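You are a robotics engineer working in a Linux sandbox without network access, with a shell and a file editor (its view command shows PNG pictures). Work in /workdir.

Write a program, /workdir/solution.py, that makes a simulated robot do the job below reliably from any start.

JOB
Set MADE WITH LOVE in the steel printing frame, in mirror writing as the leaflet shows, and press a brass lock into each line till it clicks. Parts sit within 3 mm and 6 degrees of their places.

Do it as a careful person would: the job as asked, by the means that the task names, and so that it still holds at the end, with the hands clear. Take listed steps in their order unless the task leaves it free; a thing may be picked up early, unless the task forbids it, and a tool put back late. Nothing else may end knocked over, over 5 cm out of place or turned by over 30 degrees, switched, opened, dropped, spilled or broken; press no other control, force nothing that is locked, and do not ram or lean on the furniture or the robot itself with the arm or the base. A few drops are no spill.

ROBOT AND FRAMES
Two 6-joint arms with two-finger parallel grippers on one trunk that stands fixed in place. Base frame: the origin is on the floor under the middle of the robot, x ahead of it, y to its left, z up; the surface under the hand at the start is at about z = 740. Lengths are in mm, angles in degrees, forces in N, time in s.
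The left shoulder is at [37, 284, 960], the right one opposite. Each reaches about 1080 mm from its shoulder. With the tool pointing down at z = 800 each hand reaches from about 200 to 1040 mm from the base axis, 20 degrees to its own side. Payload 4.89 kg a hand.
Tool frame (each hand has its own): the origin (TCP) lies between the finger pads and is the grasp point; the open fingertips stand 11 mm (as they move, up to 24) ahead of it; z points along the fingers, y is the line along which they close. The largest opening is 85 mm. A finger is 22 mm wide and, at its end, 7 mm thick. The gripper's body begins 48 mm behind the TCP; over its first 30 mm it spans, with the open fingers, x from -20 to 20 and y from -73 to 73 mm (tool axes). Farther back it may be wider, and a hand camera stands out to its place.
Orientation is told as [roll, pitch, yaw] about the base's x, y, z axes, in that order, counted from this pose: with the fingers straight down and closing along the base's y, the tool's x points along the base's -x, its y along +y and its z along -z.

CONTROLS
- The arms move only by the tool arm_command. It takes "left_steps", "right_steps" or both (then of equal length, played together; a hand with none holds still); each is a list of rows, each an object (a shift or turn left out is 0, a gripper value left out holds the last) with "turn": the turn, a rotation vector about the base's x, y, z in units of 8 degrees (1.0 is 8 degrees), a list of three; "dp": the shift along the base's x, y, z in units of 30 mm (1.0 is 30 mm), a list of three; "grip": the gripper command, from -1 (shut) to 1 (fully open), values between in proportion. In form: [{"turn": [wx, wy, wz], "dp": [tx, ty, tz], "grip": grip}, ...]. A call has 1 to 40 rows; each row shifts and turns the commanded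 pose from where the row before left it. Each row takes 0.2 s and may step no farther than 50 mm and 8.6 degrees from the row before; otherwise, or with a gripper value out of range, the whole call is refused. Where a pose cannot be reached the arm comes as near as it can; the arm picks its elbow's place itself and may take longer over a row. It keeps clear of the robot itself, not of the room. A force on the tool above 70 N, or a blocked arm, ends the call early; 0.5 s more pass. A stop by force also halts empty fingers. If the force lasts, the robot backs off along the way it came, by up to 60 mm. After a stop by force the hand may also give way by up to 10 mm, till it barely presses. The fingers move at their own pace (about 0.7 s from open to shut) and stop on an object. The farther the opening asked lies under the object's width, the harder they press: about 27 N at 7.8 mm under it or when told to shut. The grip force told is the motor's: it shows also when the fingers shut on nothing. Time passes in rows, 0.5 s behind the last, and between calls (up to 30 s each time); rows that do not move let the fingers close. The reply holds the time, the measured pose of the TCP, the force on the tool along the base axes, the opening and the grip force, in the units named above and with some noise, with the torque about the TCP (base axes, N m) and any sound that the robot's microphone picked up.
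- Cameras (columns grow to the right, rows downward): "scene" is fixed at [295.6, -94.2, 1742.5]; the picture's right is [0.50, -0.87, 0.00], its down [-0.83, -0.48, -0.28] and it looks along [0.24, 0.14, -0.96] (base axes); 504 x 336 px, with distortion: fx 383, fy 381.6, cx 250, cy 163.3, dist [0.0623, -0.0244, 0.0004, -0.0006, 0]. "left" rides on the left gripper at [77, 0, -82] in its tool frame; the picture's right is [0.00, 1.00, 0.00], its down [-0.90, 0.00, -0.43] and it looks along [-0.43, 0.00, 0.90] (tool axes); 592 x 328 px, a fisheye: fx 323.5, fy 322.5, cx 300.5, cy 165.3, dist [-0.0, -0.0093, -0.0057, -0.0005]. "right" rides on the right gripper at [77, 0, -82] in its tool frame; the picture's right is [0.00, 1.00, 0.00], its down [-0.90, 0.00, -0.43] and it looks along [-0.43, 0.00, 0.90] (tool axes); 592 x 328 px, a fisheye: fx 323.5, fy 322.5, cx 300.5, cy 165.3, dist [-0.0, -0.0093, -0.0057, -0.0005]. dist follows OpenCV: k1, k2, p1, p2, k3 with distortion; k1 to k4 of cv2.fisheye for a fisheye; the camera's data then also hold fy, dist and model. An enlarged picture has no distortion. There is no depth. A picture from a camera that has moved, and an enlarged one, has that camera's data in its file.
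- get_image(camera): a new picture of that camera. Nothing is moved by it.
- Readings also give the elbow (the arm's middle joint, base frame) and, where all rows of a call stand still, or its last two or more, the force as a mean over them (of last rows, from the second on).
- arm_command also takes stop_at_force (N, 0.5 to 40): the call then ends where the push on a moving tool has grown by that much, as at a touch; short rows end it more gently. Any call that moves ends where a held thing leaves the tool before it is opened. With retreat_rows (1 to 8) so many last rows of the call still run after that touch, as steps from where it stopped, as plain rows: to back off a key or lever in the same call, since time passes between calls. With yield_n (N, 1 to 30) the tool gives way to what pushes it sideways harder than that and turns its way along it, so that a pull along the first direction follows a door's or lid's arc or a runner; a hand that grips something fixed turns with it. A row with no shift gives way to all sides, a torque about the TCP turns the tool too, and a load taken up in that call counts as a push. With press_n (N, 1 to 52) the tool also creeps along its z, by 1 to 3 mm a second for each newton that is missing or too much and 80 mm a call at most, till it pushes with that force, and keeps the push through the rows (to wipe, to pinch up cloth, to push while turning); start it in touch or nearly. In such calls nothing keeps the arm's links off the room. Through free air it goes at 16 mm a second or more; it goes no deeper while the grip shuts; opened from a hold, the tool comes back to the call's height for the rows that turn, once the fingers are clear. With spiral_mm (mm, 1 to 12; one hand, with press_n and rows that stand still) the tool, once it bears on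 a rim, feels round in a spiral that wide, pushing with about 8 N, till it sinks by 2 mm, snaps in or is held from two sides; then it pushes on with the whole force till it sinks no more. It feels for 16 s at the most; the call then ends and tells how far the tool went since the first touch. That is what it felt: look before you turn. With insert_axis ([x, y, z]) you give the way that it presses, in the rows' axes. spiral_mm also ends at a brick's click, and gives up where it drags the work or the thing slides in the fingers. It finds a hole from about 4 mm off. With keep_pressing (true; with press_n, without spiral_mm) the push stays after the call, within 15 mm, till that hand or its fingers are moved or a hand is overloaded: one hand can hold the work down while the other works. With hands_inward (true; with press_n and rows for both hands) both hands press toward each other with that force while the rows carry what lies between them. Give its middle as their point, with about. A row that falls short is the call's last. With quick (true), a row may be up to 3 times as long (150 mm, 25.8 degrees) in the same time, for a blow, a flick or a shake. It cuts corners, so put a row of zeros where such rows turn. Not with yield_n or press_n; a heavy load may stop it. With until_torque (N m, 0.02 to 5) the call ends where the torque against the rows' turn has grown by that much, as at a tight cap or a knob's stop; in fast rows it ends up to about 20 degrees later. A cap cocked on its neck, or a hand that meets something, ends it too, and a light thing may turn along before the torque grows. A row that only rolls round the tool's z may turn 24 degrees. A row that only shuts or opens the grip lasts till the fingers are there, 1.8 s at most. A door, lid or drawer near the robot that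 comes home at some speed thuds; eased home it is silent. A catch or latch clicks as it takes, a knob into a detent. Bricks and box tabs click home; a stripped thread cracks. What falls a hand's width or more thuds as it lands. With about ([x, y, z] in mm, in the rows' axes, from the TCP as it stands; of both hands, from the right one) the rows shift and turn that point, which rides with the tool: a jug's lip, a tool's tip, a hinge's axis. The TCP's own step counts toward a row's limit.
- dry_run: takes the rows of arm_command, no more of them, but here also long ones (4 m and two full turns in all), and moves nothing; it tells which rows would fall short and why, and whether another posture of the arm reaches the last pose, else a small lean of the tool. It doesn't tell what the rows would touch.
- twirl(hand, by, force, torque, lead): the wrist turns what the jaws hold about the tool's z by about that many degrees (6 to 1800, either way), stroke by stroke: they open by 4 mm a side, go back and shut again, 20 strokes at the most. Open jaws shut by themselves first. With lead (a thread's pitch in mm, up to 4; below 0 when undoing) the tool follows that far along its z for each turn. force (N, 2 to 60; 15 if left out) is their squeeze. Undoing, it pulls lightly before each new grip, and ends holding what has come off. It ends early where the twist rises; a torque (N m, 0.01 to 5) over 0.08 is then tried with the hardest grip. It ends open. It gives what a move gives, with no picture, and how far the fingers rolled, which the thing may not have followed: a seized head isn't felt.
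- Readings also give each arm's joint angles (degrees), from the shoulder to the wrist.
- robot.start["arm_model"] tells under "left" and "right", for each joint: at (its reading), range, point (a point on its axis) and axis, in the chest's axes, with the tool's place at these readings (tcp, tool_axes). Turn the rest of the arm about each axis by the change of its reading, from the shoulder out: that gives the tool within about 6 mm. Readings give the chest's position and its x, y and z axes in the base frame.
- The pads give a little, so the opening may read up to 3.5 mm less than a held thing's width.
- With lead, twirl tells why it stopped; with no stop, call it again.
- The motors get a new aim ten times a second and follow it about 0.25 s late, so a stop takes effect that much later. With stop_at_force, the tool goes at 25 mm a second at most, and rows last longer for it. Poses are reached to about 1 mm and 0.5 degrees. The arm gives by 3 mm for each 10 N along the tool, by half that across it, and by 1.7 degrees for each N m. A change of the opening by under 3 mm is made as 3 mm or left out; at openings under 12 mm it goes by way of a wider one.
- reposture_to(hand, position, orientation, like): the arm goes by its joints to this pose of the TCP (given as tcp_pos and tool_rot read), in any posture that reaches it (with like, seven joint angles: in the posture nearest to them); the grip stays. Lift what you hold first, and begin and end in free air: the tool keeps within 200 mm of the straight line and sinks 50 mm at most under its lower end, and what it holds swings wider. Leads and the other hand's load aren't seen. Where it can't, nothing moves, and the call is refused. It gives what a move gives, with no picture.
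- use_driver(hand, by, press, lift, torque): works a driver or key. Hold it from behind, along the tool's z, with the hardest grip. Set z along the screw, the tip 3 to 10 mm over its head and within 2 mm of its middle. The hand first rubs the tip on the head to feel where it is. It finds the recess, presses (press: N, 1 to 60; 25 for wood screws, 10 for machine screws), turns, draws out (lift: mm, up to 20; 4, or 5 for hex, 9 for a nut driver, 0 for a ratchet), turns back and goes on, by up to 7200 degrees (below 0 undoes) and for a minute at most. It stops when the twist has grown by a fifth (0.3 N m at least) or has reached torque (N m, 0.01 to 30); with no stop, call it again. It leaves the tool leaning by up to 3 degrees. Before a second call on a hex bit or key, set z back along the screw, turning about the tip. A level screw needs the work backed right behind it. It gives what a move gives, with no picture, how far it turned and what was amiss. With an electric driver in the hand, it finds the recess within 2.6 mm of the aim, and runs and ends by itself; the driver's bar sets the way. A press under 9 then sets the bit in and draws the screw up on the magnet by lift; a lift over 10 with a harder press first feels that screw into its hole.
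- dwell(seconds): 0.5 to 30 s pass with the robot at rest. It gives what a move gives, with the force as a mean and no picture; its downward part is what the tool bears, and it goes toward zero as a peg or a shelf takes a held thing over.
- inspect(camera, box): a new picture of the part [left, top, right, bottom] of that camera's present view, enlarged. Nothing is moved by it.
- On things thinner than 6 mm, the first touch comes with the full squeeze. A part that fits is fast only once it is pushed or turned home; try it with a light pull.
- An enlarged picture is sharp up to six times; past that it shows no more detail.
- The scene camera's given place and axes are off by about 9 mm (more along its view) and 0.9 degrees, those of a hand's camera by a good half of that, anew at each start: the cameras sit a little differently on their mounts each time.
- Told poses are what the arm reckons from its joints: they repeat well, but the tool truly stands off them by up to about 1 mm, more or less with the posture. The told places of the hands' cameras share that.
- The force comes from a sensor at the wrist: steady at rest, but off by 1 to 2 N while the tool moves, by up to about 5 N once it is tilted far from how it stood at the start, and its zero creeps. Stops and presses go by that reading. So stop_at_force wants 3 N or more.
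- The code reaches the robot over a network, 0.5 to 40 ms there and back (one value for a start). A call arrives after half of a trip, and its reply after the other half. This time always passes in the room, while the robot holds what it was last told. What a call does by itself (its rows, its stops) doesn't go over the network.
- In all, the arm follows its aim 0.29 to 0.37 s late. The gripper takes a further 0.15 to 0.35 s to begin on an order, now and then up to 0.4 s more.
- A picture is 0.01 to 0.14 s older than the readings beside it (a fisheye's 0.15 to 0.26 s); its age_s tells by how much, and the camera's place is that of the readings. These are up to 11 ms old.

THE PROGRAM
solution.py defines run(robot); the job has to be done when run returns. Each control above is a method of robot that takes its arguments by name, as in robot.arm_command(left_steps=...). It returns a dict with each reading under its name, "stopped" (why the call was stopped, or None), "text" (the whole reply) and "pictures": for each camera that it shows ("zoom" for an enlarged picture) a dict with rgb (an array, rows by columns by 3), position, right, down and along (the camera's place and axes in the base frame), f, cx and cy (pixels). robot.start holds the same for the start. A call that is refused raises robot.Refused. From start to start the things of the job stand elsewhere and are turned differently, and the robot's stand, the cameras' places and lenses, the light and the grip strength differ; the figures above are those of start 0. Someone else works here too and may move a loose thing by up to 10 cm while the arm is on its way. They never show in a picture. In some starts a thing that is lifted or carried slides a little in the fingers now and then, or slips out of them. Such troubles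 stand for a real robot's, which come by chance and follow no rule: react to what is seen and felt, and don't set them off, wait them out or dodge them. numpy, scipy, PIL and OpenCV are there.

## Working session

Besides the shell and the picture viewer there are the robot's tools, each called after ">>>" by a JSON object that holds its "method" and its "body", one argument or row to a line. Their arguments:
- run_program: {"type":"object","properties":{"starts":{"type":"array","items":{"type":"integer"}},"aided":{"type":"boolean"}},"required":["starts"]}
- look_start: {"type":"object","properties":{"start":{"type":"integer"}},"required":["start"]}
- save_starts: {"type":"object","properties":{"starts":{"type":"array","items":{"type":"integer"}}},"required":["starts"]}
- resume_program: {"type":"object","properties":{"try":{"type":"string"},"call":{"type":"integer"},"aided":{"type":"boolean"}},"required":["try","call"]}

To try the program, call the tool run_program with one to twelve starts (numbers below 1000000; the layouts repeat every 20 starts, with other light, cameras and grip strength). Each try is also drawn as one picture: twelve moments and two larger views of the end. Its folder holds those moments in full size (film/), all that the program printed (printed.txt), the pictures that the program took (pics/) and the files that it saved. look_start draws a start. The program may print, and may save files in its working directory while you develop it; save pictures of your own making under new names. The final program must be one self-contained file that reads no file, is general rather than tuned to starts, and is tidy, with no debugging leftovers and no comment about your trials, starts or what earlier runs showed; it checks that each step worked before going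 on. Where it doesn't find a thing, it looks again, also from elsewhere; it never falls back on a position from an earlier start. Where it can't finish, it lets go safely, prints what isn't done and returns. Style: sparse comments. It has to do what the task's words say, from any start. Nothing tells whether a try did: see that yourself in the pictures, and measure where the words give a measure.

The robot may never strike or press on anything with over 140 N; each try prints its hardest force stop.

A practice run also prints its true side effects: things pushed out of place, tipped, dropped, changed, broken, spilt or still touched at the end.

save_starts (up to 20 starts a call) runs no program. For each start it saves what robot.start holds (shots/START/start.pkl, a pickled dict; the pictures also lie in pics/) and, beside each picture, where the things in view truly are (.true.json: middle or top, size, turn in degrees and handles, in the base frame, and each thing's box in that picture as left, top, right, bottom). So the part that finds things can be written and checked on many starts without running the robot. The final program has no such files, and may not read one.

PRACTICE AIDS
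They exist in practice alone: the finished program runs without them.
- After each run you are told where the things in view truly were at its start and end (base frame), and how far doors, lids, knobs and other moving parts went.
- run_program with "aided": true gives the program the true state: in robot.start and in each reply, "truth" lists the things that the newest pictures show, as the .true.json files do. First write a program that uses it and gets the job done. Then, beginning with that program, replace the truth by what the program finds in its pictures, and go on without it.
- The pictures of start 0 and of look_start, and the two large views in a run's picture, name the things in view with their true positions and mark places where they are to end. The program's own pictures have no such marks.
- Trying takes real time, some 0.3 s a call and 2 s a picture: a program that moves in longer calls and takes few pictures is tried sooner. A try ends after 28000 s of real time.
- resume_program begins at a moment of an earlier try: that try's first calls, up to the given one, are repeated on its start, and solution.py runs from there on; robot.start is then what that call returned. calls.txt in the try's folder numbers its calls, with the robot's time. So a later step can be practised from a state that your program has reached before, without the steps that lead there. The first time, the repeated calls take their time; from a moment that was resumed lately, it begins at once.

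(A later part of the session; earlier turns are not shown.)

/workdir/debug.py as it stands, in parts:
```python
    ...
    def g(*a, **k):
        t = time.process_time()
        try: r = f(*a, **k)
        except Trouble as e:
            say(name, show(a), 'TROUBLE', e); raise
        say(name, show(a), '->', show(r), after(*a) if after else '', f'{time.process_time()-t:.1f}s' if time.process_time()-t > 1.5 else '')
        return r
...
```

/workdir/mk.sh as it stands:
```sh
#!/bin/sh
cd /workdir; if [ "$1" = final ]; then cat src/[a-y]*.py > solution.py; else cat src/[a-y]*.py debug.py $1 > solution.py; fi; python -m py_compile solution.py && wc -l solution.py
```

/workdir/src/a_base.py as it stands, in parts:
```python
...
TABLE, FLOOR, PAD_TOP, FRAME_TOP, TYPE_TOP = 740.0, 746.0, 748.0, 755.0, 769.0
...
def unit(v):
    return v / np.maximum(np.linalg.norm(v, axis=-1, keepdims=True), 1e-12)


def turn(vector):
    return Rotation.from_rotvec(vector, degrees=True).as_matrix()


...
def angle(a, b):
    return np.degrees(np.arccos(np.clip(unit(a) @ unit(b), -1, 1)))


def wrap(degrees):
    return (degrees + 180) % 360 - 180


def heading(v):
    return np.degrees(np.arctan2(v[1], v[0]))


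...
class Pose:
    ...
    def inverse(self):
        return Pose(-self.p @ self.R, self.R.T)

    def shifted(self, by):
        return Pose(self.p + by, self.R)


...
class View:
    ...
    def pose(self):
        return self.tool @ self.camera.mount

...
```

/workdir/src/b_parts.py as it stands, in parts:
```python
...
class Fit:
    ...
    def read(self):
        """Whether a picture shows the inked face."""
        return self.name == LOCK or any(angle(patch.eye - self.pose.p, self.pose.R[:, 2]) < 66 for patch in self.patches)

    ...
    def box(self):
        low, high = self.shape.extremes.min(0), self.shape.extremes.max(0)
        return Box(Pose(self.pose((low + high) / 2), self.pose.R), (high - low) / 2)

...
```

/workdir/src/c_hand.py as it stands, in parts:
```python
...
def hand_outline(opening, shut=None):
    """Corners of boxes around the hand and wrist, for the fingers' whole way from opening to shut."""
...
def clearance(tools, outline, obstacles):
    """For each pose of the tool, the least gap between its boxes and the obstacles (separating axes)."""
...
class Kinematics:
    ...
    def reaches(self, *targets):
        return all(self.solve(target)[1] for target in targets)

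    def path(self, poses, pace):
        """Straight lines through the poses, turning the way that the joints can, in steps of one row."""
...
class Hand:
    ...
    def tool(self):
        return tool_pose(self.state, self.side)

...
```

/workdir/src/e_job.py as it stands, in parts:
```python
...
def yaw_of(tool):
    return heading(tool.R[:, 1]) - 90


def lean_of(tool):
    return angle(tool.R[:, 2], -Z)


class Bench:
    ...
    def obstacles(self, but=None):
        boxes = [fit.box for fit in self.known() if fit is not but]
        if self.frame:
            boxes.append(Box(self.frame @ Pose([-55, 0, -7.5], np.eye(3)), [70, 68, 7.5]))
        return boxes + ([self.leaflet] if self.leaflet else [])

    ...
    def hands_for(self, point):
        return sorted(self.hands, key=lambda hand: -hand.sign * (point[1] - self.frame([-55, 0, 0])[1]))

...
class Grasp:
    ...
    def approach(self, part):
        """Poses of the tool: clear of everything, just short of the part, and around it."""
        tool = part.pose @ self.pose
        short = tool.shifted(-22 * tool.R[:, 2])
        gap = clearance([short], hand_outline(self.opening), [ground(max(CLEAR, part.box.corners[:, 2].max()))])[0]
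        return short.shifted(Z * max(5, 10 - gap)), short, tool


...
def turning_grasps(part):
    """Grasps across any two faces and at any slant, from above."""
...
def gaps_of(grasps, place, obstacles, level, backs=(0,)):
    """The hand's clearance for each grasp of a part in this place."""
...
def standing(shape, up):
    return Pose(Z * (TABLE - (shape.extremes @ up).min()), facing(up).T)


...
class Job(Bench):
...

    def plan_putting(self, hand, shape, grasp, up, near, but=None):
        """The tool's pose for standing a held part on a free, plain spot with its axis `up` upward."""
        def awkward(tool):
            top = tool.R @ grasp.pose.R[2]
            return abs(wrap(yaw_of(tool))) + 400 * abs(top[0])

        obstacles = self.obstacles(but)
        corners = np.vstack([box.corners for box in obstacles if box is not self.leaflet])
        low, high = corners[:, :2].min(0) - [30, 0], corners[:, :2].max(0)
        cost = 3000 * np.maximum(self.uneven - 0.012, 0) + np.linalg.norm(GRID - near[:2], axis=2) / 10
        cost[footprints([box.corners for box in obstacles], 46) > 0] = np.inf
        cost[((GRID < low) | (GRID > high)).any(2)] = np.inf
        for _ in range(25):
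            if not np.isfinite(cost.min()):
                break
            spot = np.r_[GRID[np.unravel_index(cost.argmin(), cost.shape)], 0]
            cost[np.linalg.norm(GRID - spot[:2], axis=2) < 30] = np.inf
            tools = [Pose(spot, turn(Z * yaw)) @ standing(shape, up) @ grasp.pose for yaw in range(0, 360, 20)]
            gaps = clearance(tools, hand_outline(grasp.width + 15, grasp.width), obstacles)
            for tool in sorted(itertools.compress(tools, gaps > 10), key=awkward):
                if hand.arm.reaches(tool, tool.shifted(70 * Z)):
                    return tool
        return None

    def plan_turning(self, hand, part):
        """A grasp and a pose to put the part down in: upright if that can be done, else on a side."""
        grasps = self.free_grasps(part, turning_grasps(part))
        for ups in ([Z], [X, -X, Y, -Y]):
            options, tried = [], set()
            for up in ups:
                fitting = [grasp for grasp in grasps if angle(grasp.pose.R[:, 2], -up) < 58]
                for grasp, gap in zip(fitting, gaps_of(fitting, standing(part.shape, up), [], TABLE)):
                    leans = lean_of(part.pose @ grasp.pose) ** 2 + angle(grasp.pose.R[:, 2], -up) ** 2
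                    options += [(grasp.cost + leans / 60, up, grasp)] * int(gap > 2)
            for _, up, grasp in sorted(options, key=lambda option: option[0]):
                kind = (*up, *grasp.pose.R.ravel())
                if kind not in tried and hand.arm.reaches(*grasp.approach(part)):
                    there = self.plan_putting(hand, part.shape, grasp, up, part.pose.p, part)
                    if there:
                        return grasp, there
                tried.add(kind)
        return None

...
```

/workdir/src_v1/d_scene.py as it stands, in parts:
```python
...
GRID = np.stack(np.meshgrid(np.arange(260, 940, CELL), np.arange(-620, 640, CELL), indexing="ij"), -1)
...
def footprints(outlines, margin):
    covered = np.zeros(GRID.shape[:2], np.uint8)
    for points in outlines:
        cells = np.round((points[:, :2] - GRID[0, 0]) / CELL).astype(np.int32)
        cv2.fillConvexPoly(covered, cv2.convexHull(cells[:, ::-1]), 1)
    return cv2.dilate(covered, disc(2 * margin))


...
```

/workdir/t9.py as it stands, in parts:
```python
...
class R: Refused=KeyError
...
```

```bash
cd /workdir; sed -e '/^    for p in j.parts:$/,$d' t9.py > t10.py; cat >> t10.py <<'E'
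    p=[p for p in j.parts if p.name=='L'][0]; h=j.hands_for(p.pose.p)[0]
    pl=j.plan_turning(h,p); p.pose=pl[1]@pl[0].pose.inverse(); print(p.pose.p,p.pose.R, h.side, j.frame.p, heading(j.frame.R[:,0]))
    print([(q.name,q.pose.p.round()) for q in j.parts if np.linalg.norm(q.pose.p-p.pose.p)<150])
    G=turning_grasps(p); G=[g for g in G if angle(g.pose.R[:,2],-Z)<58]; print(len(G))
    for name,obs in (('none',[]),('all',j.obstacles(p))):
        g1=gaps_of(G,p.pose,obs,TABLE,(0,22)); g2=gaps_of(G,standing(p.shape,Z),[],TABLE)
        ok=[g for g,a,b in zip(G,g1,g2) if a>1.2 and b>2]
        print(name,(g1>1.2).sum(),(g2>2).sum(),len(ok),[ (round(lean_of(p.pose@g.pose)),round(yaw_of(p.pose@g.pose)),h.arm.reaches(*g.approach(p))) for g in ok[::3]])
E
python t10.py 1 24
```

```text
[682.  -80.  748.5] [[ 0.    0.98  0.17]
 [ 0.    0.17 -0.98]
 [-1.    0.    0.  ]] right [597.12   7.42 754.21] -89.30263711532776
[('M', array([ 639., -129.,  758.])), ('L', array([682., -80., 748.])), ('lock', array([ 634., -173.,  758.]))]
444
none 192 219 45 [(45, -80, True), (50, -80, True), (50, -80, True), (55, -80, True), (55, -80, True), (55, -80, True), (55, -80, True), (45, -260, True), (45, -260, True), (40, -260, True), (40, -260, True), (40, -260, True), (35, -260, True), (35, -260, True), (35, -260, True)]
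all 0 219 0 []
```

```bash
cd /workdir; python - <<'E'
p='src/e_job.py'; s=open(p).read()
a=s.index('    def plan_putting'); b=s.index('    def plan_turning')
s=s[:a]+'''    def plan_putting(self, hand, shape, grasp, up, near, but=None):
        """The tool's pose for standing a held part on a free, plain spot with its axis `up` upward."""
        obstacles, uses = self.obstacles(but), [grasp.pose]
        if up[2] == 0:
            x, z = unit(1.2 * up - Z), -unit(up + 1.2 * Z)
            uses.append(Pose(-24 * z, np.c_[x, np.cross(z, x), z]))  # the grasp that will stand it up afterwards
        corners = np.vstack([box.corners for box in obstacles if box is not self.leaflet])
        low, high = corners[:, :2].min(0) - [30, 0], corners[:, :2].max(0)
        cost = 3000 * np.maximum(self.uneven - 0.012, 0) + np.linalg.norm(GRID - near[:2], axis=2) / 10
        cost[footprints([box.corners for box in obstacles], 46) > 0] = np.inf
        cost[((GRID < low) | (GRID > high)).any(2)] = np.inf
        for _ in range(25):
            if not np.isfinite(cost.min()):
                break
            spot = np.r_[GRID[np.unravel_index(cost.argmin(), cost.shape)], 0]
            cost[np.linalg.norm(GRID - spot[:2], axis=2) < 30] = np.inf
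            ways = [[Pose(spot, turn(Z * yaw)) @ standing(shape, up) @ use for use in uses] for yaw in range(0, 360, 20)]
            for tools in sorted(ways, key=lambda tools: sum(abs(wrap(yaw_of(tool))) for tool in tools)):
                if (clearance(tools, hand_outline(grasp.width + 15, grasp.width), obstacles).min() > 10
                        and hand.arm.reaches(*tools, *(tool.shifted(70 * Z) for tool in tools))):
                    return tools[0]
        return None

'''+s[b:]
open(p,'w').write(s)
E
(timeout 550 python t9.py 3 24 23 25 > /tmp/a.txt 2>&1 &  timeout 550 python t9.py 4 21 27 26 > /tmp/b.txt 2>&1; wait); cat /tmp/a.txt /tmp/b.txt | awk '{print}' | grep -E "real|NONE|T90.*T90|[0-9][0-9]s|Error"; cat /tmp/a.txt /tmp/b.txt | wc -l
```

```text
24 real lock T90 [432. 304. 752.] (1/0 c38 T90) (45/45 c60 T0) ok 1s
24 real L T90 [669. -23. 748.] (1/0 c65 T90) (40/50 c85 T0) ok 1s
23 real W T27 [785. 399. 757.] ok 0s
23 real O T25 [726. 174. 754.] ok 0s
23 real L T90 [597. -20. 748.] (0/0 c55 T90) (40/50 c85 T0) ok 1s
23 real E T90 [533. -19. 752.] (40/50 c57 T0) ok 1s
25 real H T28 [438. 187. 756.] ok 0s
25 real V T91 [ 427. -134.  752.] (41/50 c58 T0) ok 1s
21 real lock T90 [ 802. -250.  752.] (1/0 c38 T90) (45/45 c60 T0) ok 1s
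27 real H T65 [750. 264. 754.] (10/15 c38 T90) (40/50 c56 T0) ok 1s
27 real O T26 [718. 174. 754.] (6/20 c39 T0) ok 1s
26 real lock T89 [426. 171. 747.] (34/55 c108 T0) ok 0s
26 real M T24 [ 624. -121.  757.] ok 0s
61
```

```bash
cd /workdir; ./mk.sh; cat > sm.py <<'E'
import sys,glob,re,os
for d in sorted(glob.glob(f'runs/{sys.argv[1]}_start*'),key=lambda d:int(d.split('start')[1])):
    L=open(d+'/log.txt').read().split('\n') if os.path.exists(d+'/log.txt') else []
    calls=open(d+'/calls.txt').read().strip().split('\n')[-1]
    tr=[re.sub(r'\] (\w+) .*TROUBLE',r']',l) for l in L if 'TROUBLE' in l and re.match(r'\[\d+\] (step|let_go|survey)',l)]
    n=lambda k:sum(bool(re.search(k,l)) for l in L)
    print(d[5:],calls[:-12],'put',n(r'\] put_down'),'desc',n(r'feel.* (6|10) 1.8'),'press',n('press_n'),'|',' '.join(tr)[:400],'|',open(d+'/printed.txt').read().strip().split('\n')[-1][:150])
E
```

```text
1567 solution.py
```

>>> {"method": "run_program", "body": {
  "starts": [60,61,62,63,64,65,66,68,69,70],
  "aided": true
}}

```text
start 60: the program ran to its end; ended at 873 s after 580 calls; force stops 0; side effects: none; picture: runs/010_start60/film.png
truly, at the start (base frame, mm): steel printing frame middle [541.0, 57.0, 747.0], turned -102.0 degrees; letter m block middle [444.0, -88.0, 758.0], turned 59.0 degrees; letter a block middle [748.0, 338.0, 752.0], turned 81.0 degrees; letter d block middle [612.0, 438.0, 760.0], turned -25.0 degrees; letter e block middle [488.0, 424.0, 760.0], turned 83.0 degrees; letter w block middle [533.0, 181.0, 757.0], turned -139.0 degrees; letter i block middle [717.0, -121.0, 760.0], turned -174.0 degrees; letter t block middle [596.0, 230.0, 760.0], turned -14.0 degrees; letter h block middle [501.0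, 327.0, 760.0], turned -1.0 degrees; letter l block middle [719.0, -28.0, 755.0], turned 3.0 degrees; letter o block middle [713.0, 210.0, 760.0], turned -165.0 degrees; letter v block middle [666.0, -261.0, 760.0], turned 60.0 degrees; letter e block middle [573.0, -173.0, 760.0], turned -136.0 degrees; brass lock middle [659.0, 368.0, 757.0], turned 130.0 degrees; brass lock middle [505.0, -48.0, 757.0], turned -86.0 degrees; brass lock middle [645.0, -218.0, 757.0], turned 91.0 degrees
truly, at the end (base frame, mm): steel printing frame middle [541.0, 54.0, 747.0], turned -101.0 degrees; letter m block middle [574.0, 8.0, 758.0], turned -101.0 degrees; letter a block middle [579.0, 31.0, 758.0], turned -101.0 degrees; letter d block middle [583.0, 52.0, 758.0], turned -101.0 degrees; letter e block middle [587.0, 70.0, 758.0], turned -101.0 degrees; letter w block middle [533.0, 18.0, 758.0], turned -101.0 degrees; letter i block middle [538.0, 39.0, 758.0], turned -101.0 degrees; letter t block middle [541.0, 55.0, 758.0], turned -101.0 degrees; letter h block middle [545.0, 76.0, 758.0], turned 78.0 degrees; letter l block middle [491.0, 20.0, 758.0], turned -101.0 degrees; letter o block middle [495.0, 41.0, 758.0], turned -102.0 degrees; letter v block middle [500.0, 66.0, 758.0], turned -102.0 degrees; letter e block middle [504.0, 87.0, 758.0], turned -102.0 degrees; brass lock middle [590.0, 88.0, 756.0], turned -101.0 degrees; brass lock middle [549.0, 97.0, 756.0], turned 78.0 degrees; brass lock middle [508.0, 105.0, 756.0], turned -102.0 degrees
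Looking again: the right arm was stopped: stopped in row 6 (right hand): the held thing left the tool; the commanded pose is now the measured one.
Looking again: the L is not where it was seen.
MADE WITH LOVE is set and locked.

start 61: the program ran to its end; ended at 732 s after 492 calls; force stops 0; side effects: none; picture: runs/010_start61/film.png
truly, at the start (base frame, mm): steel printing frame middle [610.0, -69.0, 747.0], turned 111.0 degrees; letter m block middle [599.0, -343.0, 760.0], turned -34.0 degrees; letter a block middle [597.0, 170.0, 760.0], turned 70.0 degrees; letter d block middle [549.0, 247.0, 760.0], turned -151.0 degrees; letter e block middle [685.0, 57.0, 760.0], turned 118.0 degrees; letter w block middle [682.0, 172.0, 760.0], turned 154.0 degrees; letter i block middle [503.0, -222.0, 760.0], turned -107.0 degrees; letter t block middle [686.0, 283.0, 760.0], turned -91.0 degrees; letter h block middle [769.0, 167.0, 760.0], turned 105.0 degrees; letter l block middle [556.0, -211.0, 760.0], turned 154.0 degrees; letter o block middle [608.0, 290.0, 760.0], turned 6.0 degrees; letter v block middle [545.0, -435.0, 760.0], turned 79.0 degrees; letter e block middle [609.0, -213.0, 760.0], turned -46.0 degrees; brass lock middle [730.0, 240.0, 757.0], turned -114.0 degrees; brass lock middle [802.0, -249.0, 752.0], turned 95.0 degrees; brass lock middle [635.0, -276.0, 757.0], turned 172.0 degrees
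truly, at the end (base frame, mm): steel printing frame middle [610.0, -68.0, 747.0], turned 111.0 degrees; letter m block middle [557.0, -47.0, 758.0], turned 111.0 degrees; letter a block middle [566.0, -70.0, 758.0], turned 111.0 degrees; letter d block middle [573.0, -89.0, 758.0], turned 111.0 degrees; letter e block middle [658.0, -77.0, 758.0], turned 111.0 degrees; letter w block middle [597.0, -34.0, 758.0], turned 111.0 degrees; letter i block middle [604.0, -53.0, 758.0], turned 111.0 degrees; letter t block middle [610.0, -69.0, 758.0], turned 111.0 degrees; letter h block middle [618.0, -89.0, 758.0], turned 111.0 degrees; letter l block middle [634.0, -13.0, 758.0], turned 111.0 degrees; letter o block middle [641.0, -33.0, 758.0], turned -69.0 degrees; letter v block middle [651.0, -57.0, 758.0], turned 111.0 degrees; letter e block middle [580.0, -107.0, 758.0], turned 111.0 degrees; brass lock middle [625.0, -109.0, 756.0], turned 111.0 degrees; brass lock middle [665.0, -94.0, 756.0], turned 111.0 degrees; brass lock middle [586.0, -124.0, 756.0], turned 111.0 degrees
MADE WITH LOVE is set and locked.

start 62: the program ran to its end; ended at 497 s after 398 calls; force stops 0; side effects: none; picture: runs/010_start62/film.png
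truly, at the start (base frame, mm): steel printing frame middle [690.0, 140.0, 747.0], turned 0.0 degrees; letter m block middle [514.0, -173.0, 760.0], turned -59.0 degrees; letter a block middle [602.0, 350.0, 760.0], turned -152.0 degrees; letter d block middle [764.0, 392.0, 760.0], turned -16.0 degrees; letter e block middle [520.0, 316.0, 760.0], turned 176.0 degrees; letter w block middle [731.0, 449.0, 760.0], turned 84.0 degrees; letter i block middle [544.0, -2.0, 760.0], turned 51.0 degrees; letter t block middle [624.0, 253.0, 760.0], turned 119.0 degrees; letter h block middle [703.0, 340.0, 760.0], turned 86.0 degrees; letter l block middle [624.0, -30.0, 760.0], turned 71.0 degrees; letter o block middle [688.0, 300.0, 760.0], turned 89.0 degrees; letter v block middle [501.0, -37.0, 760.0], turned 13.0 degrees; letter e block middle [544.0, -102.0, 760.0], turned -24.0 degrees; brass lock middle [508.0, 367.0, 757.0], turned -52.0 degrees; brass lock middle [638.0, 23.0, 753.0], turned 156.0 degrees; brass lock middle [699.0, -182.0, 757.0], turned 27.0 degrees
truly, at the end (base frame, mm): steel printing frame middle [690.0, 140.0, 747.0], turned 0.0 degrees; letter m block middle [514.0, -173.0, 760.0], turned -59.0 degrees; letter a block middle [602.0, 350.0, 760.0], turned -152.0 degrees; letter d block middle [764.0, 392.0, 760.0], turned -16.0 degrees; letter e block middle [520.0, 316.0, 760.0], turned 176.0 degrees; letter w block middle [731.0, 449.0, 760.0], turned 84.0 degrees; letter i block middle [544.0, -2.0, 760.0], turned 51.0 degrees; letter t block middle [624.0, 253.0, 760.0], turned 119.0 degrees; letter h block middle [703.0, 340.0, 760.0], turned 86.0 degrees; letter l block middle [624.0, -30.0, 760.0], turned 71.0 degrees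; letter o block middle [688.0, 300.0, 760.0], turned 89.0 degrees; letter v block middle [501.0, -37.0, 760.0], turned 13.0 degrees; letter e block middle [544.0, -102.0, 760.0], turned -24.0 degrees; brass lock middle [508.0, 367.0, 757.0], turned -52.0 degrees; brass lock middle [638.0, 23.0, 753.0], turned 156.0 degrees; brass lock middle [699.0, -182.0, 757.0], turned 27.0 degrees
Looking again: the right camera could not be set by the frame's arrows.
Looking again: the right camera could not be set by the frame's arrows.
Looking again: the right camera could not be set by the frame's arrows.
Looking again: the right camera could not be set by the frame's arrows.
Looking again: the right camera could not be set by the frame's arrows.
Looking again: the right camera could not be set by the frame's arrows.
Looking again: the right camera could not be set by the frame's arrows.
Looking again: the right camera could not be set by the frame's arrows.
Looking again: the right camera could not be set by the frame's arrows.
Looking again: the right camera could not be set by the frame's arrows.
Looking again: the right camera could not be set by the frame's arrows.
Looking again: the right camera could not be set by the frame's arrows.
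Looking again: the right camera could not be set by the frame's arrows.
Looking again: the right camera could not be set by the frame's arrows.
Not done: the M of MADE, the A of MADE, the D of MADE, the E of MADE, the lock of MADE, the W of WITH, the I of WITH, the T of WITH, the H of WITH, the lock of WITH, the L of LOVE, the O of LOVE, the V of LOVE, the E of LOVE, the lock of LOVE.

start 63: the program ran to its end; ended at 848 s after 563 calls; force stops 0; side effects: none; picture: runs/010_start63/film.png
truly, at the start (base frame, mm): steel printing frame middle [561.0, 81.0, 747.0], turned -109.0 degrees; letter m block middle [680.0, -190.0, 760.0], turned -42.0 degrees; letter a block middle [520.0, 434.0, 760.0], turned -139.0 degrees; letter d block middle [768.0, 287.0, 760.0], turned 168.0 degrees; letter e block middle [667.0, 289.0, 760.0], turned 11.0 degrees; letter w block middle [785.0, 400.0, 758.0], turned -48.0 degrees; letter i block middle [736.0, -206.0, 760.0], turned -177.0 degrees; letter t block middle [722.0, 274.0, 760.0], turned 80.0 degrees; letter h block middle [611.0, 223.0, 760.0], turned -163.0 degrees; letter l block middle [598.0, -18.0, 748.0], turned -151.0 degrees; letter o block middle [725.0, 173.0, 755.0], turned -32.0 degrees; letter v block middle [566.0, -212.0, 760.0], turned -59.0 degrees; letter e block middle [534.0, -17.0, 752.0], turned 3.0 degrees; brass lock middle [584.0, 303.0, 757.0], turned -159.0 degrees; brass lock middle [639.0, -289.0, 757.0], turned 20.0 degrees; brass lock middle [655.0, -233.0, 757.0], turned -165.0 degrees
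truly, at the end (base frame, mm): steel printing frame middle [560.0, 80.0, 747.0], turned -109.0 degrees; letter m block middle [587.0, 30.0, 758.0], turned -109.0 degrees; letter a block middle [595.0, 53.0, 758.0], turned -109.0 degrees; letter d block middle [602.0, 72.0, 758.0], turned -109.0 degrees; letter e block middle [608.0, 90.0, 758.0], turned -110.0 degrees; letter w block middle [548.0, 46.0, 758.0], turned -109.0 degrees; letter i block middle [555.0, 65.0, 758.0], turned -109.0 degrees; letter t block middle [560.0, 81.0, 758.0], turned -109.0 degrees; letter h block middle [568.0, 102.0, 758.0], turned -109.0 degrees; letter l block middle [507.0, 53.0, 758.0], turned -109.0 degrees; letter o block middle [514.0, 74.0, 758.0], turned 71.0 degrees; letter v block middle [522.0, 98.0, 758.0], turned -109.0 degrees; letter e block middle [529.0, 118.0, 758.0], turned -109.0 degrees; brass lock middle [535.0, 135.0, 756.0], turned -109.0 degrees; brass lock middle [614.0, 108.0, 756.0], turned 70.0 degrees; brass lock middle [575.0, 121.0, 756.0], turned -109.0 degrees
Looking again: no L was found.
Looking again: no L was found.
MADE WITH LOVE is set and locked.

start 64: the program ran to its end; ended at 859 s after 555 calls; force stops 0; side effects: none; picture: runs/010_start64/film.png
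truly, at the start (base frame, mm): steel printing frame middle [597.0, 64.0, 747.0], turned -90.0 degrees; letter m block middle [639.0, -128.0, 760.0], turned 18.0 degrees; letter a block middle [653.0, 206.0, 760.0], turned -167.0 degrees; letter d block middle [556.0, 245.0, 760.0], turned -67.0 degrees; letter e block middle [614.0, 330.0, 760.0], turned -82.0 degrees; letter w block middle [506.0, 373.0, 760.0], turned 105.0 degrees; letter i block middle [533.0, -167.0, 760.0], turned 178.0 degrees; letter t block middle [485.0, 173.0, 752.0], turned 162.0 degrees; letter h block middle [686.0, 289.0, 760.0], turned -44.0 degrees; letter l block middle [669.0, -21.0, 748.0], turned -8.0 degrees; letter o block middle [694.0, 381.0, 760.0], turned -124.0 degrees; letter v block middle [479.0, -249.0, 760.0], turned -172.0 degrees; letter e block middle [454.0, -21.0, 752.0], turned -145.0 degrees; brass lock middle [431.0, 305.0, 752.0], turned 69.0 degrees; brass lock middle [634.0, -173.0, 757.0], turned 87.0 degrees; brass lock middle [610.0, -219.0, 757.0], turned 165.0 degrees
truly, at the end (base frame, mm): steel printing frame middle [597.0, 63.0, 747.0], turned -90.0 degrees; letter m block middle [639.0, 24.0, 758.0], turned -90.0 degrees; letter a block middle [639.0, 49.0, 758.0], turned -90.0 degrees; letter d block middle [639.0, 70.0, 758.0], turned -90.0 degrees; letter e block middle [555.0, 88.0, 758.0], turned -89.0 degrees; letter w block middle [597.0, 26.0, 758.0], turned -90.0 degrees; letter i block middle [597.0, 47.0, 758.0], turned 90.0 degrees; letter t block middle [597.0, 63.0, 758.0], turned -90.0 degrees; letter h block middle [597.0, 85.0, 758.0], turned -90.0 degrees; letter l block middle [556.0, 19.0, 758.0], turned -90.0 degrees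; letter o block middle [555.0, 41.0, 758.0], turned -90.0 degrees; letter v block middle [555.0, 67.0, 758.0], turned -89.0 degrees; letter e block middle [639.0, 88.0, 758.0], turned -90.0 degrees; brass lock middle [555.0, 106.0, 756.0], turned -89.0 degrees; brass lock middle [597.0, 107.0, 756.0], turned -90.0 degrees; brass lock middle [639.0, 107.0, 756.0], turned 90.0 degrees
Looking again: the V is not where it was seen.
MADE WITH LOVE is set and locked.

start 65: the program ran to its end; ended at 686 s after 465 calls; force stops 0; side effects: none; picture: runs/010_start65/film.png
truly, at the start (base frame, mm): steel printing frame middle [613.0, 22.0, 747.0], turned -56.0 degrees; letter m block middle [525.0, -196.0, 760.0], turned 20.0 degrees; letter a block middle [676.0, 331.0, 760.0], turned -67.0 degrees; letter d block middle [521.0, 224.0, 760.0], turned -104.0 degrees; letter e block middle [717.0, 287.0, 760.0], turned 170.0 degrees; letter w block middle [566.0, 251.0, 760.0], turned 117.0 degrees; letter i block middle [686.0, -112.0, 760.0], turned 133.0 degrees; letter t block middle [609.0, 237.0, 760.0], turned -83.0 degrees; letter h block middle [438.0, 187.0, 757.0], turned 65.0 degrees; letter l block middle [623.0, -226.0, 760.0], turned -39.0 degrees; letter o block middle [575.0, 387.0, 760.0], turned -86.0 degrees; letter v block middle [426.0, -133.0, 752.0], turned 66.0 degrees; letter e block middle [619.0, -308.0, 760.0], turned 80.0 degrees; brass lock middle [513.0, 336.0, 757.0], turned -127.0 degrees; brass lock middle [685.0, -160.0, 757.0], turned -167.0 degrees; brass lock middle [487.0, -301.0, 757.0], turned 112.0 degrees
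truly, at the end (base frame, mm): steel printing frame middle [613.0, 22.0, 747.0], turned -56.0 degrees; letter m block middle [670.0, 13.0, 758.0], turned -56.0 degrees; letter a block middle [656.0, 33.0, 758.0], turned -56.0 degrees; letter d block middle [644.0, 50.0, 758.0], turned -56.0 degrees; letter e block middle [565.0, 19.0, 758.0], turned -56.0 degrees; letter w block middle [634.0, -9.0, 758.0], turned -56.0 degrees; letter i block middle [622.0, 8.0, 758.0], turned 124.0 degrees; letter t block middle [613.0, 22.0, 758.0], turned -56.0 degrees; letter h block middle [601.0, 40.0, 758.0], turned -56.0 degrees; letter l block middle [603.0, -38.0, 758.0], turned -56.0 degrees; letter o block middle [591.0, -20.0, 758.0], turned -56.0 degrees; letter v block middle [577.0, 1.0, 758.0], turned -56.0 degrees; letter e block middle [634.0, 66.0, 758.0], turned -56.0 degrees; brass lock middle [554.0, 34.0, 756.0], turned 124.0 degrees; brass lock middle [589.0, 58.0, 756.0], turned 124.0 degrees; brass lock middle [623.0, 81.0, 756.0], turned 124.0 degrees
MADE WITH LOVE is set and locked.

start 66: the program ran to its end; ended at 661 s after 450 calls; force stops 0; side effects: none; picture: runs/010_start66/film.png
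truly, at the start (base frame, mm): steel printing frame middle [594.0, -9.0, 747.0], turned -91.0 degrees; letter m block middle [623.0, -120.0, 757.0], turned 121.0 degrees; letter a block middle [652.0, 275.0, 760.0], turned -41.0 degrees; letter d block middle [700.0, 300.0, 760.0], turned -156.0 degrees; letter e block middle [616.0, 142.0, 760.0], turned 135.0 degrees; letter w block middle [503.0, 302.0, 760.0], turned -94.0 degrees; letter i block middle [470.0, -294.0, 760.0], turned 58.0 degrees; letter t block middle [658.0, 101.0, 760.0], turned -109.0 degrees; letter h block middle [500.0, 149.0, 760.0], turned 89.0 degrees; letter l block middle [705.0, -131.0, 760.0], turned -174.0 degrees; letter o block middle [705.0, 146.0, 760.0], turned 119.0 degrees; letter v block middle [515.0, -351.0, 760.0], turned 176.0 degrees; letter e block middle [498.0, -130.0, 760.0], turned -94.0 degrees; brass lock middle [427.0, 172.0, 748.0], turned -155.0 degrees; brass lock middle [675.0, -316.0, 757.0], turned 24.0 degrees; brass lock middle [704.0, -263.0, 757.0], turned 1.0 degrees
truly, at the end (base frame, mm): steel printing frame middle [594.0, -10.0, 747.0], turned -91.0 degrees; letter m block middle [635.0, -50.0, 758.0], turned -91.0 degrees; letter a block middle [636.0, -26.0, 758.0], turned -91.0 degrees; letter d block middle [636.0, -5.0, 758.0], turned -91.0 degrees; letter e block middle [637.0, 14.0, 758.0], turned -91.0 degrees; letter w block middle [593.0, -47.0, 758.0], turned -91.0 degrees; letter i block middle [594.0, -26.0, 758.0], turned 89.0 degrees; letter t block middle [594.0, -10.0, 758.0], turned -91.0 degrees; letter h block middle [595.0, 12.0, 758.0], turned 89.0 degrees; letter l block middle [551.0, -52.0, 758.0], turned -91.0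 degrees; letter o block middle [552.0, -31.0, 758.0], turned -91.0 degrees; letter v block middle [552.0, -5.0, 758.0], turned -91.0 degrees; letter e block middle [553.0, 16.0, 758.0], turned -91.0 degrees; brass lock middle [553.0, 35.0, 756.0], turned -91.0 degrees; brass lock middle [637.0, 33.0, 756.0], turned 89.0 degrees; brass lock middle [595.0, 34.0, 756.0], turned 89.0 degrees
MADE WITH LOVE is set and locked.

start 68: the program ran to its end; ended at 700 s after 467 calls; force stops 0; side effects: none; picture: runs/010_start68/film.png
truly, at the start (base frame, mm): steel printing frame middle [607.0, 126.0, 747.0], turned -87.0 degrees; letter m block middle [482.0, 5.0, 760.0], turned -174.0 degrees; letter a block middle [508.0, 220.0, 752.0], turned -82.0 degrees; letter d block middle [483.0, 489.0, 760.0], turned -112.0 degrees; letter e block middle [564.0, 227.0, 756.0], turned 148.0 degrees; letter w block middle [483.0, 368.0, 760.0], turned -27.0 degrees; letter i block middle [592.0, -222.0, 760.0], turned 55.0 degrees; letter t block middle [669.0, 390.0, 760.0], turned -58.0 degrees; letter h block middle [736.0, 414.0, 758.0], turned 53.0 degrees; letter l block middle [679.0, 25.0, 755.0], turned 26.0 degrees; letter o block middle [598.0, 393.0, 760.0], turned 178.0 degrees; letter v block middle [678.0, -161.0, 760.0], turned 166.0 degrees; letter e block middle [581.0, -104.0, 760.0], turned -118.0 degrees; brass lock middle [533.0, 356.0, 757.0], turned -14.0 degrees; brass lock middle [522.0, -85.0, 757.0], turned 77.0 degrees; brass lock middle [689.0, -83.0, 757.0], turned -70.0 degrees
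truly, at the end (base frame, mm): steel printing frame middle [607.0, 124.0, 747.0], turned -87.0 degrees; letter m block middle [651.0, 88.0, 758.0], turned -87.0 degrees; letter a block middle [649.0, 112.0, 758.0], turned -87.0 degrees; letter d block middle [648.0, 133.0, 758.0], turned -87.0 degrees; letter e block middle [564.0, 148.0, 758.0], turned -87.0 degrees; letter w block middle [608.0, 88.0, 758.0], turned -87.0 degrees; letter i block middle [607.0, 109.0, 758.0], turned -87.0 degrees; letter t block middle [606.0, 125.0, 758.0], turned -87.0 degrees; letter h block middle [606.0, 147.0, 758.0], turned -87.0 degrees; letter l block middle [567.0, 79.0, 758.0], turned -87.0 degrees; letter o block middle [566.0, 101.0, 758.0], turned 93.0 degrees; letter v block middle [564.0, 126.0, 758.0], turned -87.0 degrees; letter e block middle [647.0, 152.0, 758.0], turned -87.0 degrees; brass lock middle [646.0, 170.0, 756.0], turned -87.0 degrees; brass lock middle [604.0, 168.0, 756.0], turned -87.0 degrees; brass lock middle [562.0, 166.0, 756.0], turned -87.0 degrees
MADE WITH LOVE is set and locked.

start 69: the program ran to its end; ended at 1186 s after 854 calls; force stops 0; side effects: none; picture: runs/010_start69/film.png
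truly, at the start (base frame, mm): steel printing frame middle [530.0, 115.0, 747.0], turned -107.0 degrees; letter m block middle [632.0, -186.0, 760.0], turned 159.0 degrees; letter a block middle [732.0, 339.0, 760.0], turned 94.0 degrees; letter d block middle [637.0, 238.0, 752.0], turned -170.0 degrees; letter e block middle [469.0, 363.0, 760.0], turned -35.0 degrees; letter w block middle [704.0, 390.0, 760.0], turned 47.0 degrees; letter i block middle [609.0, -11.0, 760.0], turned 122.0 degrees; letter t block middle [618.0, 318.0, 760.0], turned 160.0 degrees; letter h block middle [498.0, 283.0, 760.0], turned 70.0 degrees; letter l block middle [456.0, -55.0, 760.0], turned -131.0 degrees; letter o block middle [571.0, 257.0, 760.0], turned 63.0 degrees; letter v block middle [590.0, -124.0, 760.0], turned -175.0 degrees; letter e block middle [523.0, -72.0, 760.0], turned 38.0 degrees; brass lock middle [555.0, 358.0, 757.0], turned -144.0 degrees; brass lock middle [438.0, -211.0, 753.0], turned -61.0 degrees; brass lock middle [681.0, -123.0, 757.0], turned -60.0 degrees
truly, at the end (base frame, mm): steel printing frame middle [530.0, 114.0, 747.0], turned -107.0 degrees; letter m block middle [559.0, 64.0, 758.0], turned -107.0 degrees; letter a block middle [566.0, 88.0, 758.0], turned -107.0 degrees; letter d block middle [572.0, 108.0, 758.0], turned -107.0 degrees; letter e block middle [497.0, 150.0, 758.0], turned -107.0 degrees; letter w block middle [519.0, 79.0, 758.0], turned -107.0 degrees; letter i block middle [525.0, 99.0, 758.0], turned -107.0 degrees; letter t block middle [530.0, 114.0, 758.0], turned -107.0 degrees; letter h block middle [536.0, 135.0, 758.0], turned 73.0 degrees; letter l block middle [477.0, 85.0, 758.0], turned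 -107.0 degrees; letter o block middle [483.0, 106.0, 758.0], turned 73.0 degrees; letter v block middle [491.0, 130.0, 758.0], turned -107.0 degrees; letter e block middle [578.0, 126.0, 758.0], turned -107.0 degrees; brass lock middle [543.0, 156.0, 756.0], turned -107.0 degrees; brass lock middle [438.0, -211.0, 753.0], turned -61.0 degrees; brass lock middle [583.0, 143.0, 756.0], turned 73.0 degrees
Looking again: the left arm fell short.
Looking again: the left arm fell short.
Looking again: the left arm fell short.
Looking again: the left arm fell short.
Looking again: the left arm fell short.
Looking again: the left arm fell short.
Looking again: the left arm fell short.
Looking again: the left arm fell short.
Looking again: the left arm fell short.
Looking again: the left arm fell short.
Looking again: the left arm fell short.
Looking again: the left arm fell short.
Looking again: the left arm fell short.
Looking again: the left arm fell short.
Not done: the lock of LOVE.

start 70: the program ran to its end; ended at 926 s after 621 calls; force stops 0; side effects: none; picture: runs/010_start70/film.png
truly, at the start (base frame, mm): steel printing frame middle [630.0, 125.0, 747.0], turned -90.0 degrees; letter m block middle [786.0, -100.0, 758.0], turned -31.0 degrees; letter a block middle [556.0, 381.0, 760.0], turned -41.0 degrees; letter d block middle [650.0, 383.0, 760.0], turned -65.0 degrees; letter e block middle [552.0, 216.0, 749.0], turned -98.0 degrees; letter w block middle [792.0, 365.0, 756.0], turned -10.0 degrees; letter i block middle [673.0, -26.0, 760.0], turned -60.0 degrees; letter t block middle [661.0, 255.0, 760.0], turned -91.0 degrees; letter h block middle [557.0, 440.0, 760.0], turned 6.0 degrees; letter l block middle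 [668.0, -121.0, 760.0], turned 161.0 degrees; letter o block middle [600.0, 223.0, 755.0], turned -152.0 degrees; letter v block middle [715.0, -195.0, 760.0], turned -122.0 degrees; letter e block middle [775.0, 7.0, 760.0], turned -171.0 degrees; brass lock middle [482.0, 391.0, 748.0], turned 111.0 degrees; brass lock middle [710.0, -131.0, 757.0], turned -90.0 degrees; brass lock middle [509.0, -153.0, 757.0], turned 32.0 degrees
truly, at the end (base frame, mm): steel printing frame middle [630.0, 124.0, 747.0], turned -90.0 degrees; letter m block middle [672.0, 86.0, 758.0], turned -90.0 degrees; letter a block middle [672.0, 110.0, 758.0], turned -90.0 degrees; letter d block middle [672.0, 131.0, 758.0], turned -90.0 degrees; letter e block middle [588.0, 150.0, 758.0], turned -90.0 degrees; letter w block middle [630.0, 88.0, 758.0], turned -90.0 degrees; letter i block middle [630.0, 109.0, 758.0], turned 90.0 degrees; letter t block middle [630.0, 125.0, 758.0], turned -90.0 degrees; letter h block middle [630.0, 147.0, 758.0], turned 90.0 degrees; letter l block middle [588.0, 81.0, 758.0], turned -90.0 degrees; letter o block middle [588.0, 103.0, 758.0], turned -90.0 degrees; letter v block middle [588.0, 128.0, 758.0], turned -90.0 degrees; letter e block middle [672.0, 150.0, 758.0], turned -90.0 degrees; brass lock middle [588.0, 168.0, 756.0], turned 90.0 degrees; brass lock middle [672.0, 168.0, 756.0], turned 90.0 degrees; brass lock middle [630.0, 168.0, 756.0], turned -90.0 degrees
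Looking again: no E was found.
Looking again: no E was found.
MADE WITH LOVE is set and locked.
```

```bash
cd /workdir; python sm.py 010 | cut -c1-330; head -12 runs/010_start62/log.txt | cut -c1-200; grep -v -E "   fit|\] grip" runs/010_start69/log.txt | grep -B6 -A6 -m1 "fell short" | cut -c1-220
```

```text
010_start60 580 872.5 put 3 desc 16 press 3 | [302] the right arm was stopped: stopped in row 6 (right hand): the held thing left the tool; the commanded pose is now the measured one [356] the L is not where it was seen | MADE WITH LOVE is set and locked.
010_start61 492 731.8 put 3 desc 15 press 4 |  | MADE WITH LOVE is set and locked.
010_start62 398 497.1 put 0 desc 0 press 0 | [29] the right camera could not be set by the frame's arrows [57] the right camera could not be set by the frame's arrows [85] the right camera could not be set by the frame's arrows [113] the right camera could not be set by the frame's arrows [141] the right camera could not be set 
010_start63 563 848.2 put 3 desc 16 press 3 | [267] no L was found [295] no L was found | MADE WITH LOVE is set and locked.
010_start64 555 858.9 put 4 desc 15 press 3 | [337] the V is not where it was seen | MADE WITH LOVE is set and locked.
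010_start65 465 686.1 put 1 desc 18 press 3 |  | MADE WITH LOVE is set and locked.
010_start66 450 660.7 put 1 desc 15 press 3 |  | MADE WITH LOVE is set and locked.
010_start68 467 700.5 put 1 desc 17 press 4 |  | MADE WITH LOVE is set and locked.
010_start69 854 1186.4 put 1 desc 14 press 2 | [410] the left arm fell short [443] the left arm fell short [475] the left arm fell short [507] the left arm fell short [539] the left arm fell short [571] the left arm fell short [603] the left arm fell short [635] the left arm fell short [667] the left arm fell short [699] the lef
010_start70 621 926.0 put 6 desc 15 press 3 | [380] no E was found [409] no E was found | MADE WITH LOVE is set and locked.
[0] let_go  -> None  
[3] grip left 85 -> None | [ 349.9  299.8 1059.5] F[-0.6, 0.8, 0.5] w85.2 g0.1   
[12] grip right 85 -> None | [ 349.9 -299.6 1059.6] F[0.1, 0.1, -0.1] w85.2 g0.0   
[23] sight  right [752.2 141.1 755. ] -> True ([741.6 143.6 754.7] y-0.6 L0.0) 
[29] calibrate  right TROUBLE the right camera could not be set by the frame's arrows
[29] survey  TROUBLE the right camera could not be set by the frame's arrows
[29] let_go  -> None  
[30] grip left 85 -> None | [ 350.2  299.3 1060. ] F[-0.7, 0.0, 0.3] w85.2 g0.0   
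[40] grip right 85 -> None | [ 350.5 -299.8 1060.5] F[-0.2, -0.2, -0.2] w85.2 g0.0   
[51] sight  right [749.  143.5 755. ] -> True ([741.9 143.7 754.7] y-0.6 L0.0) 
[57] calibrate  right TROUBLE the right camera could not be set by the frame's arrows
[57] survey  TROUBLE the right camera could not be set by the frame's arrows
[407] inspect_slot  left <lock [-97.    0.    0.5] y0.0 T0 cinf s0.00 n0> -> True  
[407] step  -> None  
[407] secure  <lock [-97.    0.    0.5] y0.0 T0 cinf s0.00 n0> -> None  
[407] step  -> None  
[407] plan_setting  right <lock [ 437.9 -210.8  753.8] y118.6 T26 c44 s0.90 n2> <lock [-96.  -41.8   0.5] y0.0 T0 cinf s0.00 n0> -> None  
[407] plan_setting  left <lock [ 437.9 -210.8  753.8] y118.6 T26 c44 s0.90 n2> <lock [-96.  -41.8   0.5] y0.0 T0 cinf s0.00 n0> -> G([-5.   0.  25.8] z[ 0.  0. -1.] w24 o39 c38)  
[410] pick  left <lock [ 437.9 -210.8  753.8] y118.6 T26 c44 s0.90 n2> G([-5.   0.  25.8] z[ 0.  0. -1.] w24 o39 c38) TROUBLE the left arm fell short
[410] step  TROUBLE the left arm fell short
[411] let_go  -> None  
[432] sight  right [512.4  55.6 755.4] -> True ([514.2  61.2 755. ] y-107.1 L0.0) 
[439] inspect_slot  right <lock [-96.  -41.8   0.5] y0.0 T0 cinf s0.00 n0> -> False  
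[439] survey  -> None NFl (array([853.7, 123.9, 839.2]), array([238.1, 166.6,  30. ])) 1.9s
[439] plan_setting  right <lock [ 437.9 -210.8  753.8] y118.6 T26 c44 s0.90 n2> <lock [-96.  -41.8   0.5] y0.0 T0 cinf s0.00 n0> -> None  
```

```bash
cd /workdir; grep -v -E "   fit|\] grip" runs/010_start60/log.txt | grep -B8 -A12 -m1 "left the tool" | cut -c1-200; grep -E "examine|survey|turning" runs/010_start63/log.txt | tail -14 | cut -c1-160;  grep -E "examine|survey|turning" runs/010_start70/log.txt | cut -c1-160 | grep -E "<[EF]|survey|None"
```

```text
[290] inspect_slot  left <H [-77.   0.   1.] y0.0 T0 cinf s0.00 n0> -> True  
[290] step  -> None  
[290] plan_setting  right <L [718.6 -28.9 754.1] y2.5 T26 c78 s0.91 n2> <L [-11.5 -41.8   1. ] y0.0 T0 cinf s0.00 n0> -> G([-4.5  0.  25.3] z[ 0.  0. -1.] w24 o39 c38)  
[295] feel right ([713.5  -8.5 797. ] y-177.5 L25.9) 6 10 -> False | [714.5  -8.9 797.4] F[-0.9, -1.5, -0.3] w38.8 g0.1   
[296] feel right ([713.8 -18.1 777.2] y-177.5 L25.9) 6 4 -> False | [713.9 -18.  776.6] F[-1.1, -1.2, -0.7] w38.8 g0.1   
[298] feel right ([713.9 -18.  788.8] y-177.2 L25.7) 9 4 -> False | [713.7 -17.7 788.3] F[-0.9, -0.5, -0.8] w24.0 g37.7   
[299] pick  right <L [718.6 -28.9 754.4] y2.5 T26 c74 s0.89 n3> G([-4.5  0.  25.3] z[ 0.  0. -1.] w24 o39 c38) -> None  
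[301] sight  right -> True ([529.5   3.2 754.8] y-102.3 L0.0) 
[302] play {} | [492.6  31.1 826.8] F[-0.1, -0.6, -0.2] w0.0 g30.3  stopped in row 6 (right hand): the held thing left the tool; the comma clock: 472.1
[302] set_in  right <L [-11.5 -41.8   1. ] y0.0 T0 cinf s0.00 n0> TROUBLE the right arm was stopped: stopped in row 6 (right hand): the held thing left the tool; the commanded pose is now the measured
[302] step  TROUBLE the right arm was stopped: stopped in row 6 (right hand): the held thing left the tool; the commanded pose is now the measured one
[303] let_go  -> None  
[325] sight  right [527.9  -4.  755.1] -> True ([529.7   3.  754.8] y-102.3 L0.0) 
[332] inspect_slot  right <L [-11.5 -41.8   1. ] y0.0 T0 cinf s0.00 n0> -> False  
[336] examine  [492.  26. 758.] -> <L [490.1  27.2 760.8] y-101.9 T61 c68 s0.85 n2>  
[336] survey  -> None OlNlEFlVL (array([865.7,  -5.6, 861.5]), array([246.6, 192.4,  30. ])) 2.5s
[336] plan_setting  right <L [490.1  27.2 760.8] y-101.9 T61 c68 s0.85 n2> <L [-11.5 -41.8   1. ] y0.0 T0 cinf s0.00 n0> -> None  
[336] plan_setting  left <L [490.1  27.2 760.8] y-101.9 T61 c68 s0.85 n2> <L [-11.5 -41.8   1. ] y0.0 T0 cinf s0.00 n0> -> None  
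[336] plan_turning  right <L [490.1  27.2 760.8] y-101.9 T61 c68 s0.85 n2> -> G([  0.  -17.5  18. ] z[ 0.   0.6 -0.8] w17.0 o32.0 c51) ([449.2 119.  768. ] y170.0 L35.0)  
[340] feel right ([506.9  24.2 804.6] y-11.7 L26.3) 6 10 -> False | [507.1  24.5 804.4] F[0.9, -0.5, 0.7] w32.0 g0.1   
[341] feel right ([497.4  26.  784.9] y-11.7 L26.3) 6 4 -> False | [497.3  25.2 785.3] F[0.8, 0.2, 1.1] w32.0 g0.1   
[93] examine  [ 736. -206.  758.] -> <I [ 736.  -204.7  758.6] y-176.6 T0 c62 s0.97 n1>  
[97] examine  [ 656. -234.  758.] -> <lock [ 654.8 -232.7  756.4] y-165.0 T1 c45 s0.88 n2>  
[99] examine  [ 618. -238.  758.] -> <F [ 618.  -237.3  758.1] y-85.8 T0 c101 s0.94 n1>  
[103] examine  [ 640. -290.  758.] -> <lock [ 638.8 -288.4  756.7] y21.1 T0 c45 s0.92 n2>  
[105] examine  [ 566. -212.  758.] -> <V [ 564.9 -211.3  759.7] y-58.8 T1 c106 s0.89 n1>  
[105] survey  -> None OHlNETDWAEIMIlFlV (array([896.8,  60.9, 842.7]), array([231.8, 170.8,  30. ])) 11.2s
[295] survey  -> None OlNEIlFlV (array([889. ,  60. , 829.2]), array([248.5, 154.9,  30. ])) 1.9s
[324] survey  -> None OlNEIlFlV (array([888.8,  59.3, 828.4]), array([248.3, 155. ,  30. ])) 1.9s
[324] plan_turning  right <E [533.8 -18.5 750.9] y2.7 T90 c80 s0.82 n3> -> G([  0.  -22.8  15.9] z[ 0.   0.8 -0.6] w18.0 o33.0 c66) ([567.7 -87.4 765.9] y150.0 
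[340] examine  [548.5 -76.2 759. ] [-0. -0.  1.] -> <E [545.6 -74.6 757.8] y61.0 T0 c95 s0.95 n1>  
[340] plan_turning  right <I [597.2 -19.5 751.2] y74.7 T83 c156 s0.58 n5> -> G([-21.7   0.    1.9] z[ 1.   0.  -0.1] w24.0 o39.0 c55) ([607.9 -78.  767.7] y180.
[358] examine  [606.4 -77.7 760.4] [ 1. -0. -0.] -> <L [604.4 -77.3 755.4] y-51.3 T90 c73 s0.85 n2>  
[358] plan_turning  right <L [604.4 -77.3 755.4] y-51.3 T90 c73 s0.85 n2> -> G([22.8  0.  15.9] z[-0.8  0.  -0.6] w24.0 o39.0 c81) ([623.4 -92.6 765.9] y140.0 L
[374] examine  [606.8 -78.4 757.6] [-0.  0.  1.] -> <L [606.7 -78.8 758. ] y-40.4 T0 c63 s0.97 n1>  
[64] examine  [550. 214. 758.] -> <F [551.2 217.  750. ] y114.5 T89 c207 s0.68 n5>  2.1s
[85] examine  [774.   6. 758.] -> <E [774.2   7.5 758.7] y-171.3 T0 c81 s0.97 n1>  
[99] examine  [ 616. -188.  758.] -> <F [ 617.5 -187.7  760.5] y-85.8 T0 c92 s0.95 n1>  
[103] survey  -> None OTFAHNDWlIEMlLVFl (array([904.7, 126.6, 844.1]), array([241.5, 173. ,  30. ])) 10.5s
[409] survey  -> None FNllFl (array([895.8, 134.4, 830.3]), array([227.7, 155.8,  30. ])) 1.9s
[438] survey  -> None FNllFl (array([891. , 116.8, 824.8]), array([242. , 147.1,  30. ])) 1.8s
[438] plan_turning  left <F [551.2 217.  750. ] y114.5 T89 c207 s0.68 n5> -> G([19.   0.  15.9] z[-0.8  0.  -0.6] w24.0 o39.0 c85) ([571.  272.  765.9] y180.0 L
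[455] examine  [552.4 271.8 758.4] [ 0. -0.  1.] -> <E [551.4 271.6 758.2] y-0.5 T1 c77 s0.96 n1>  
```

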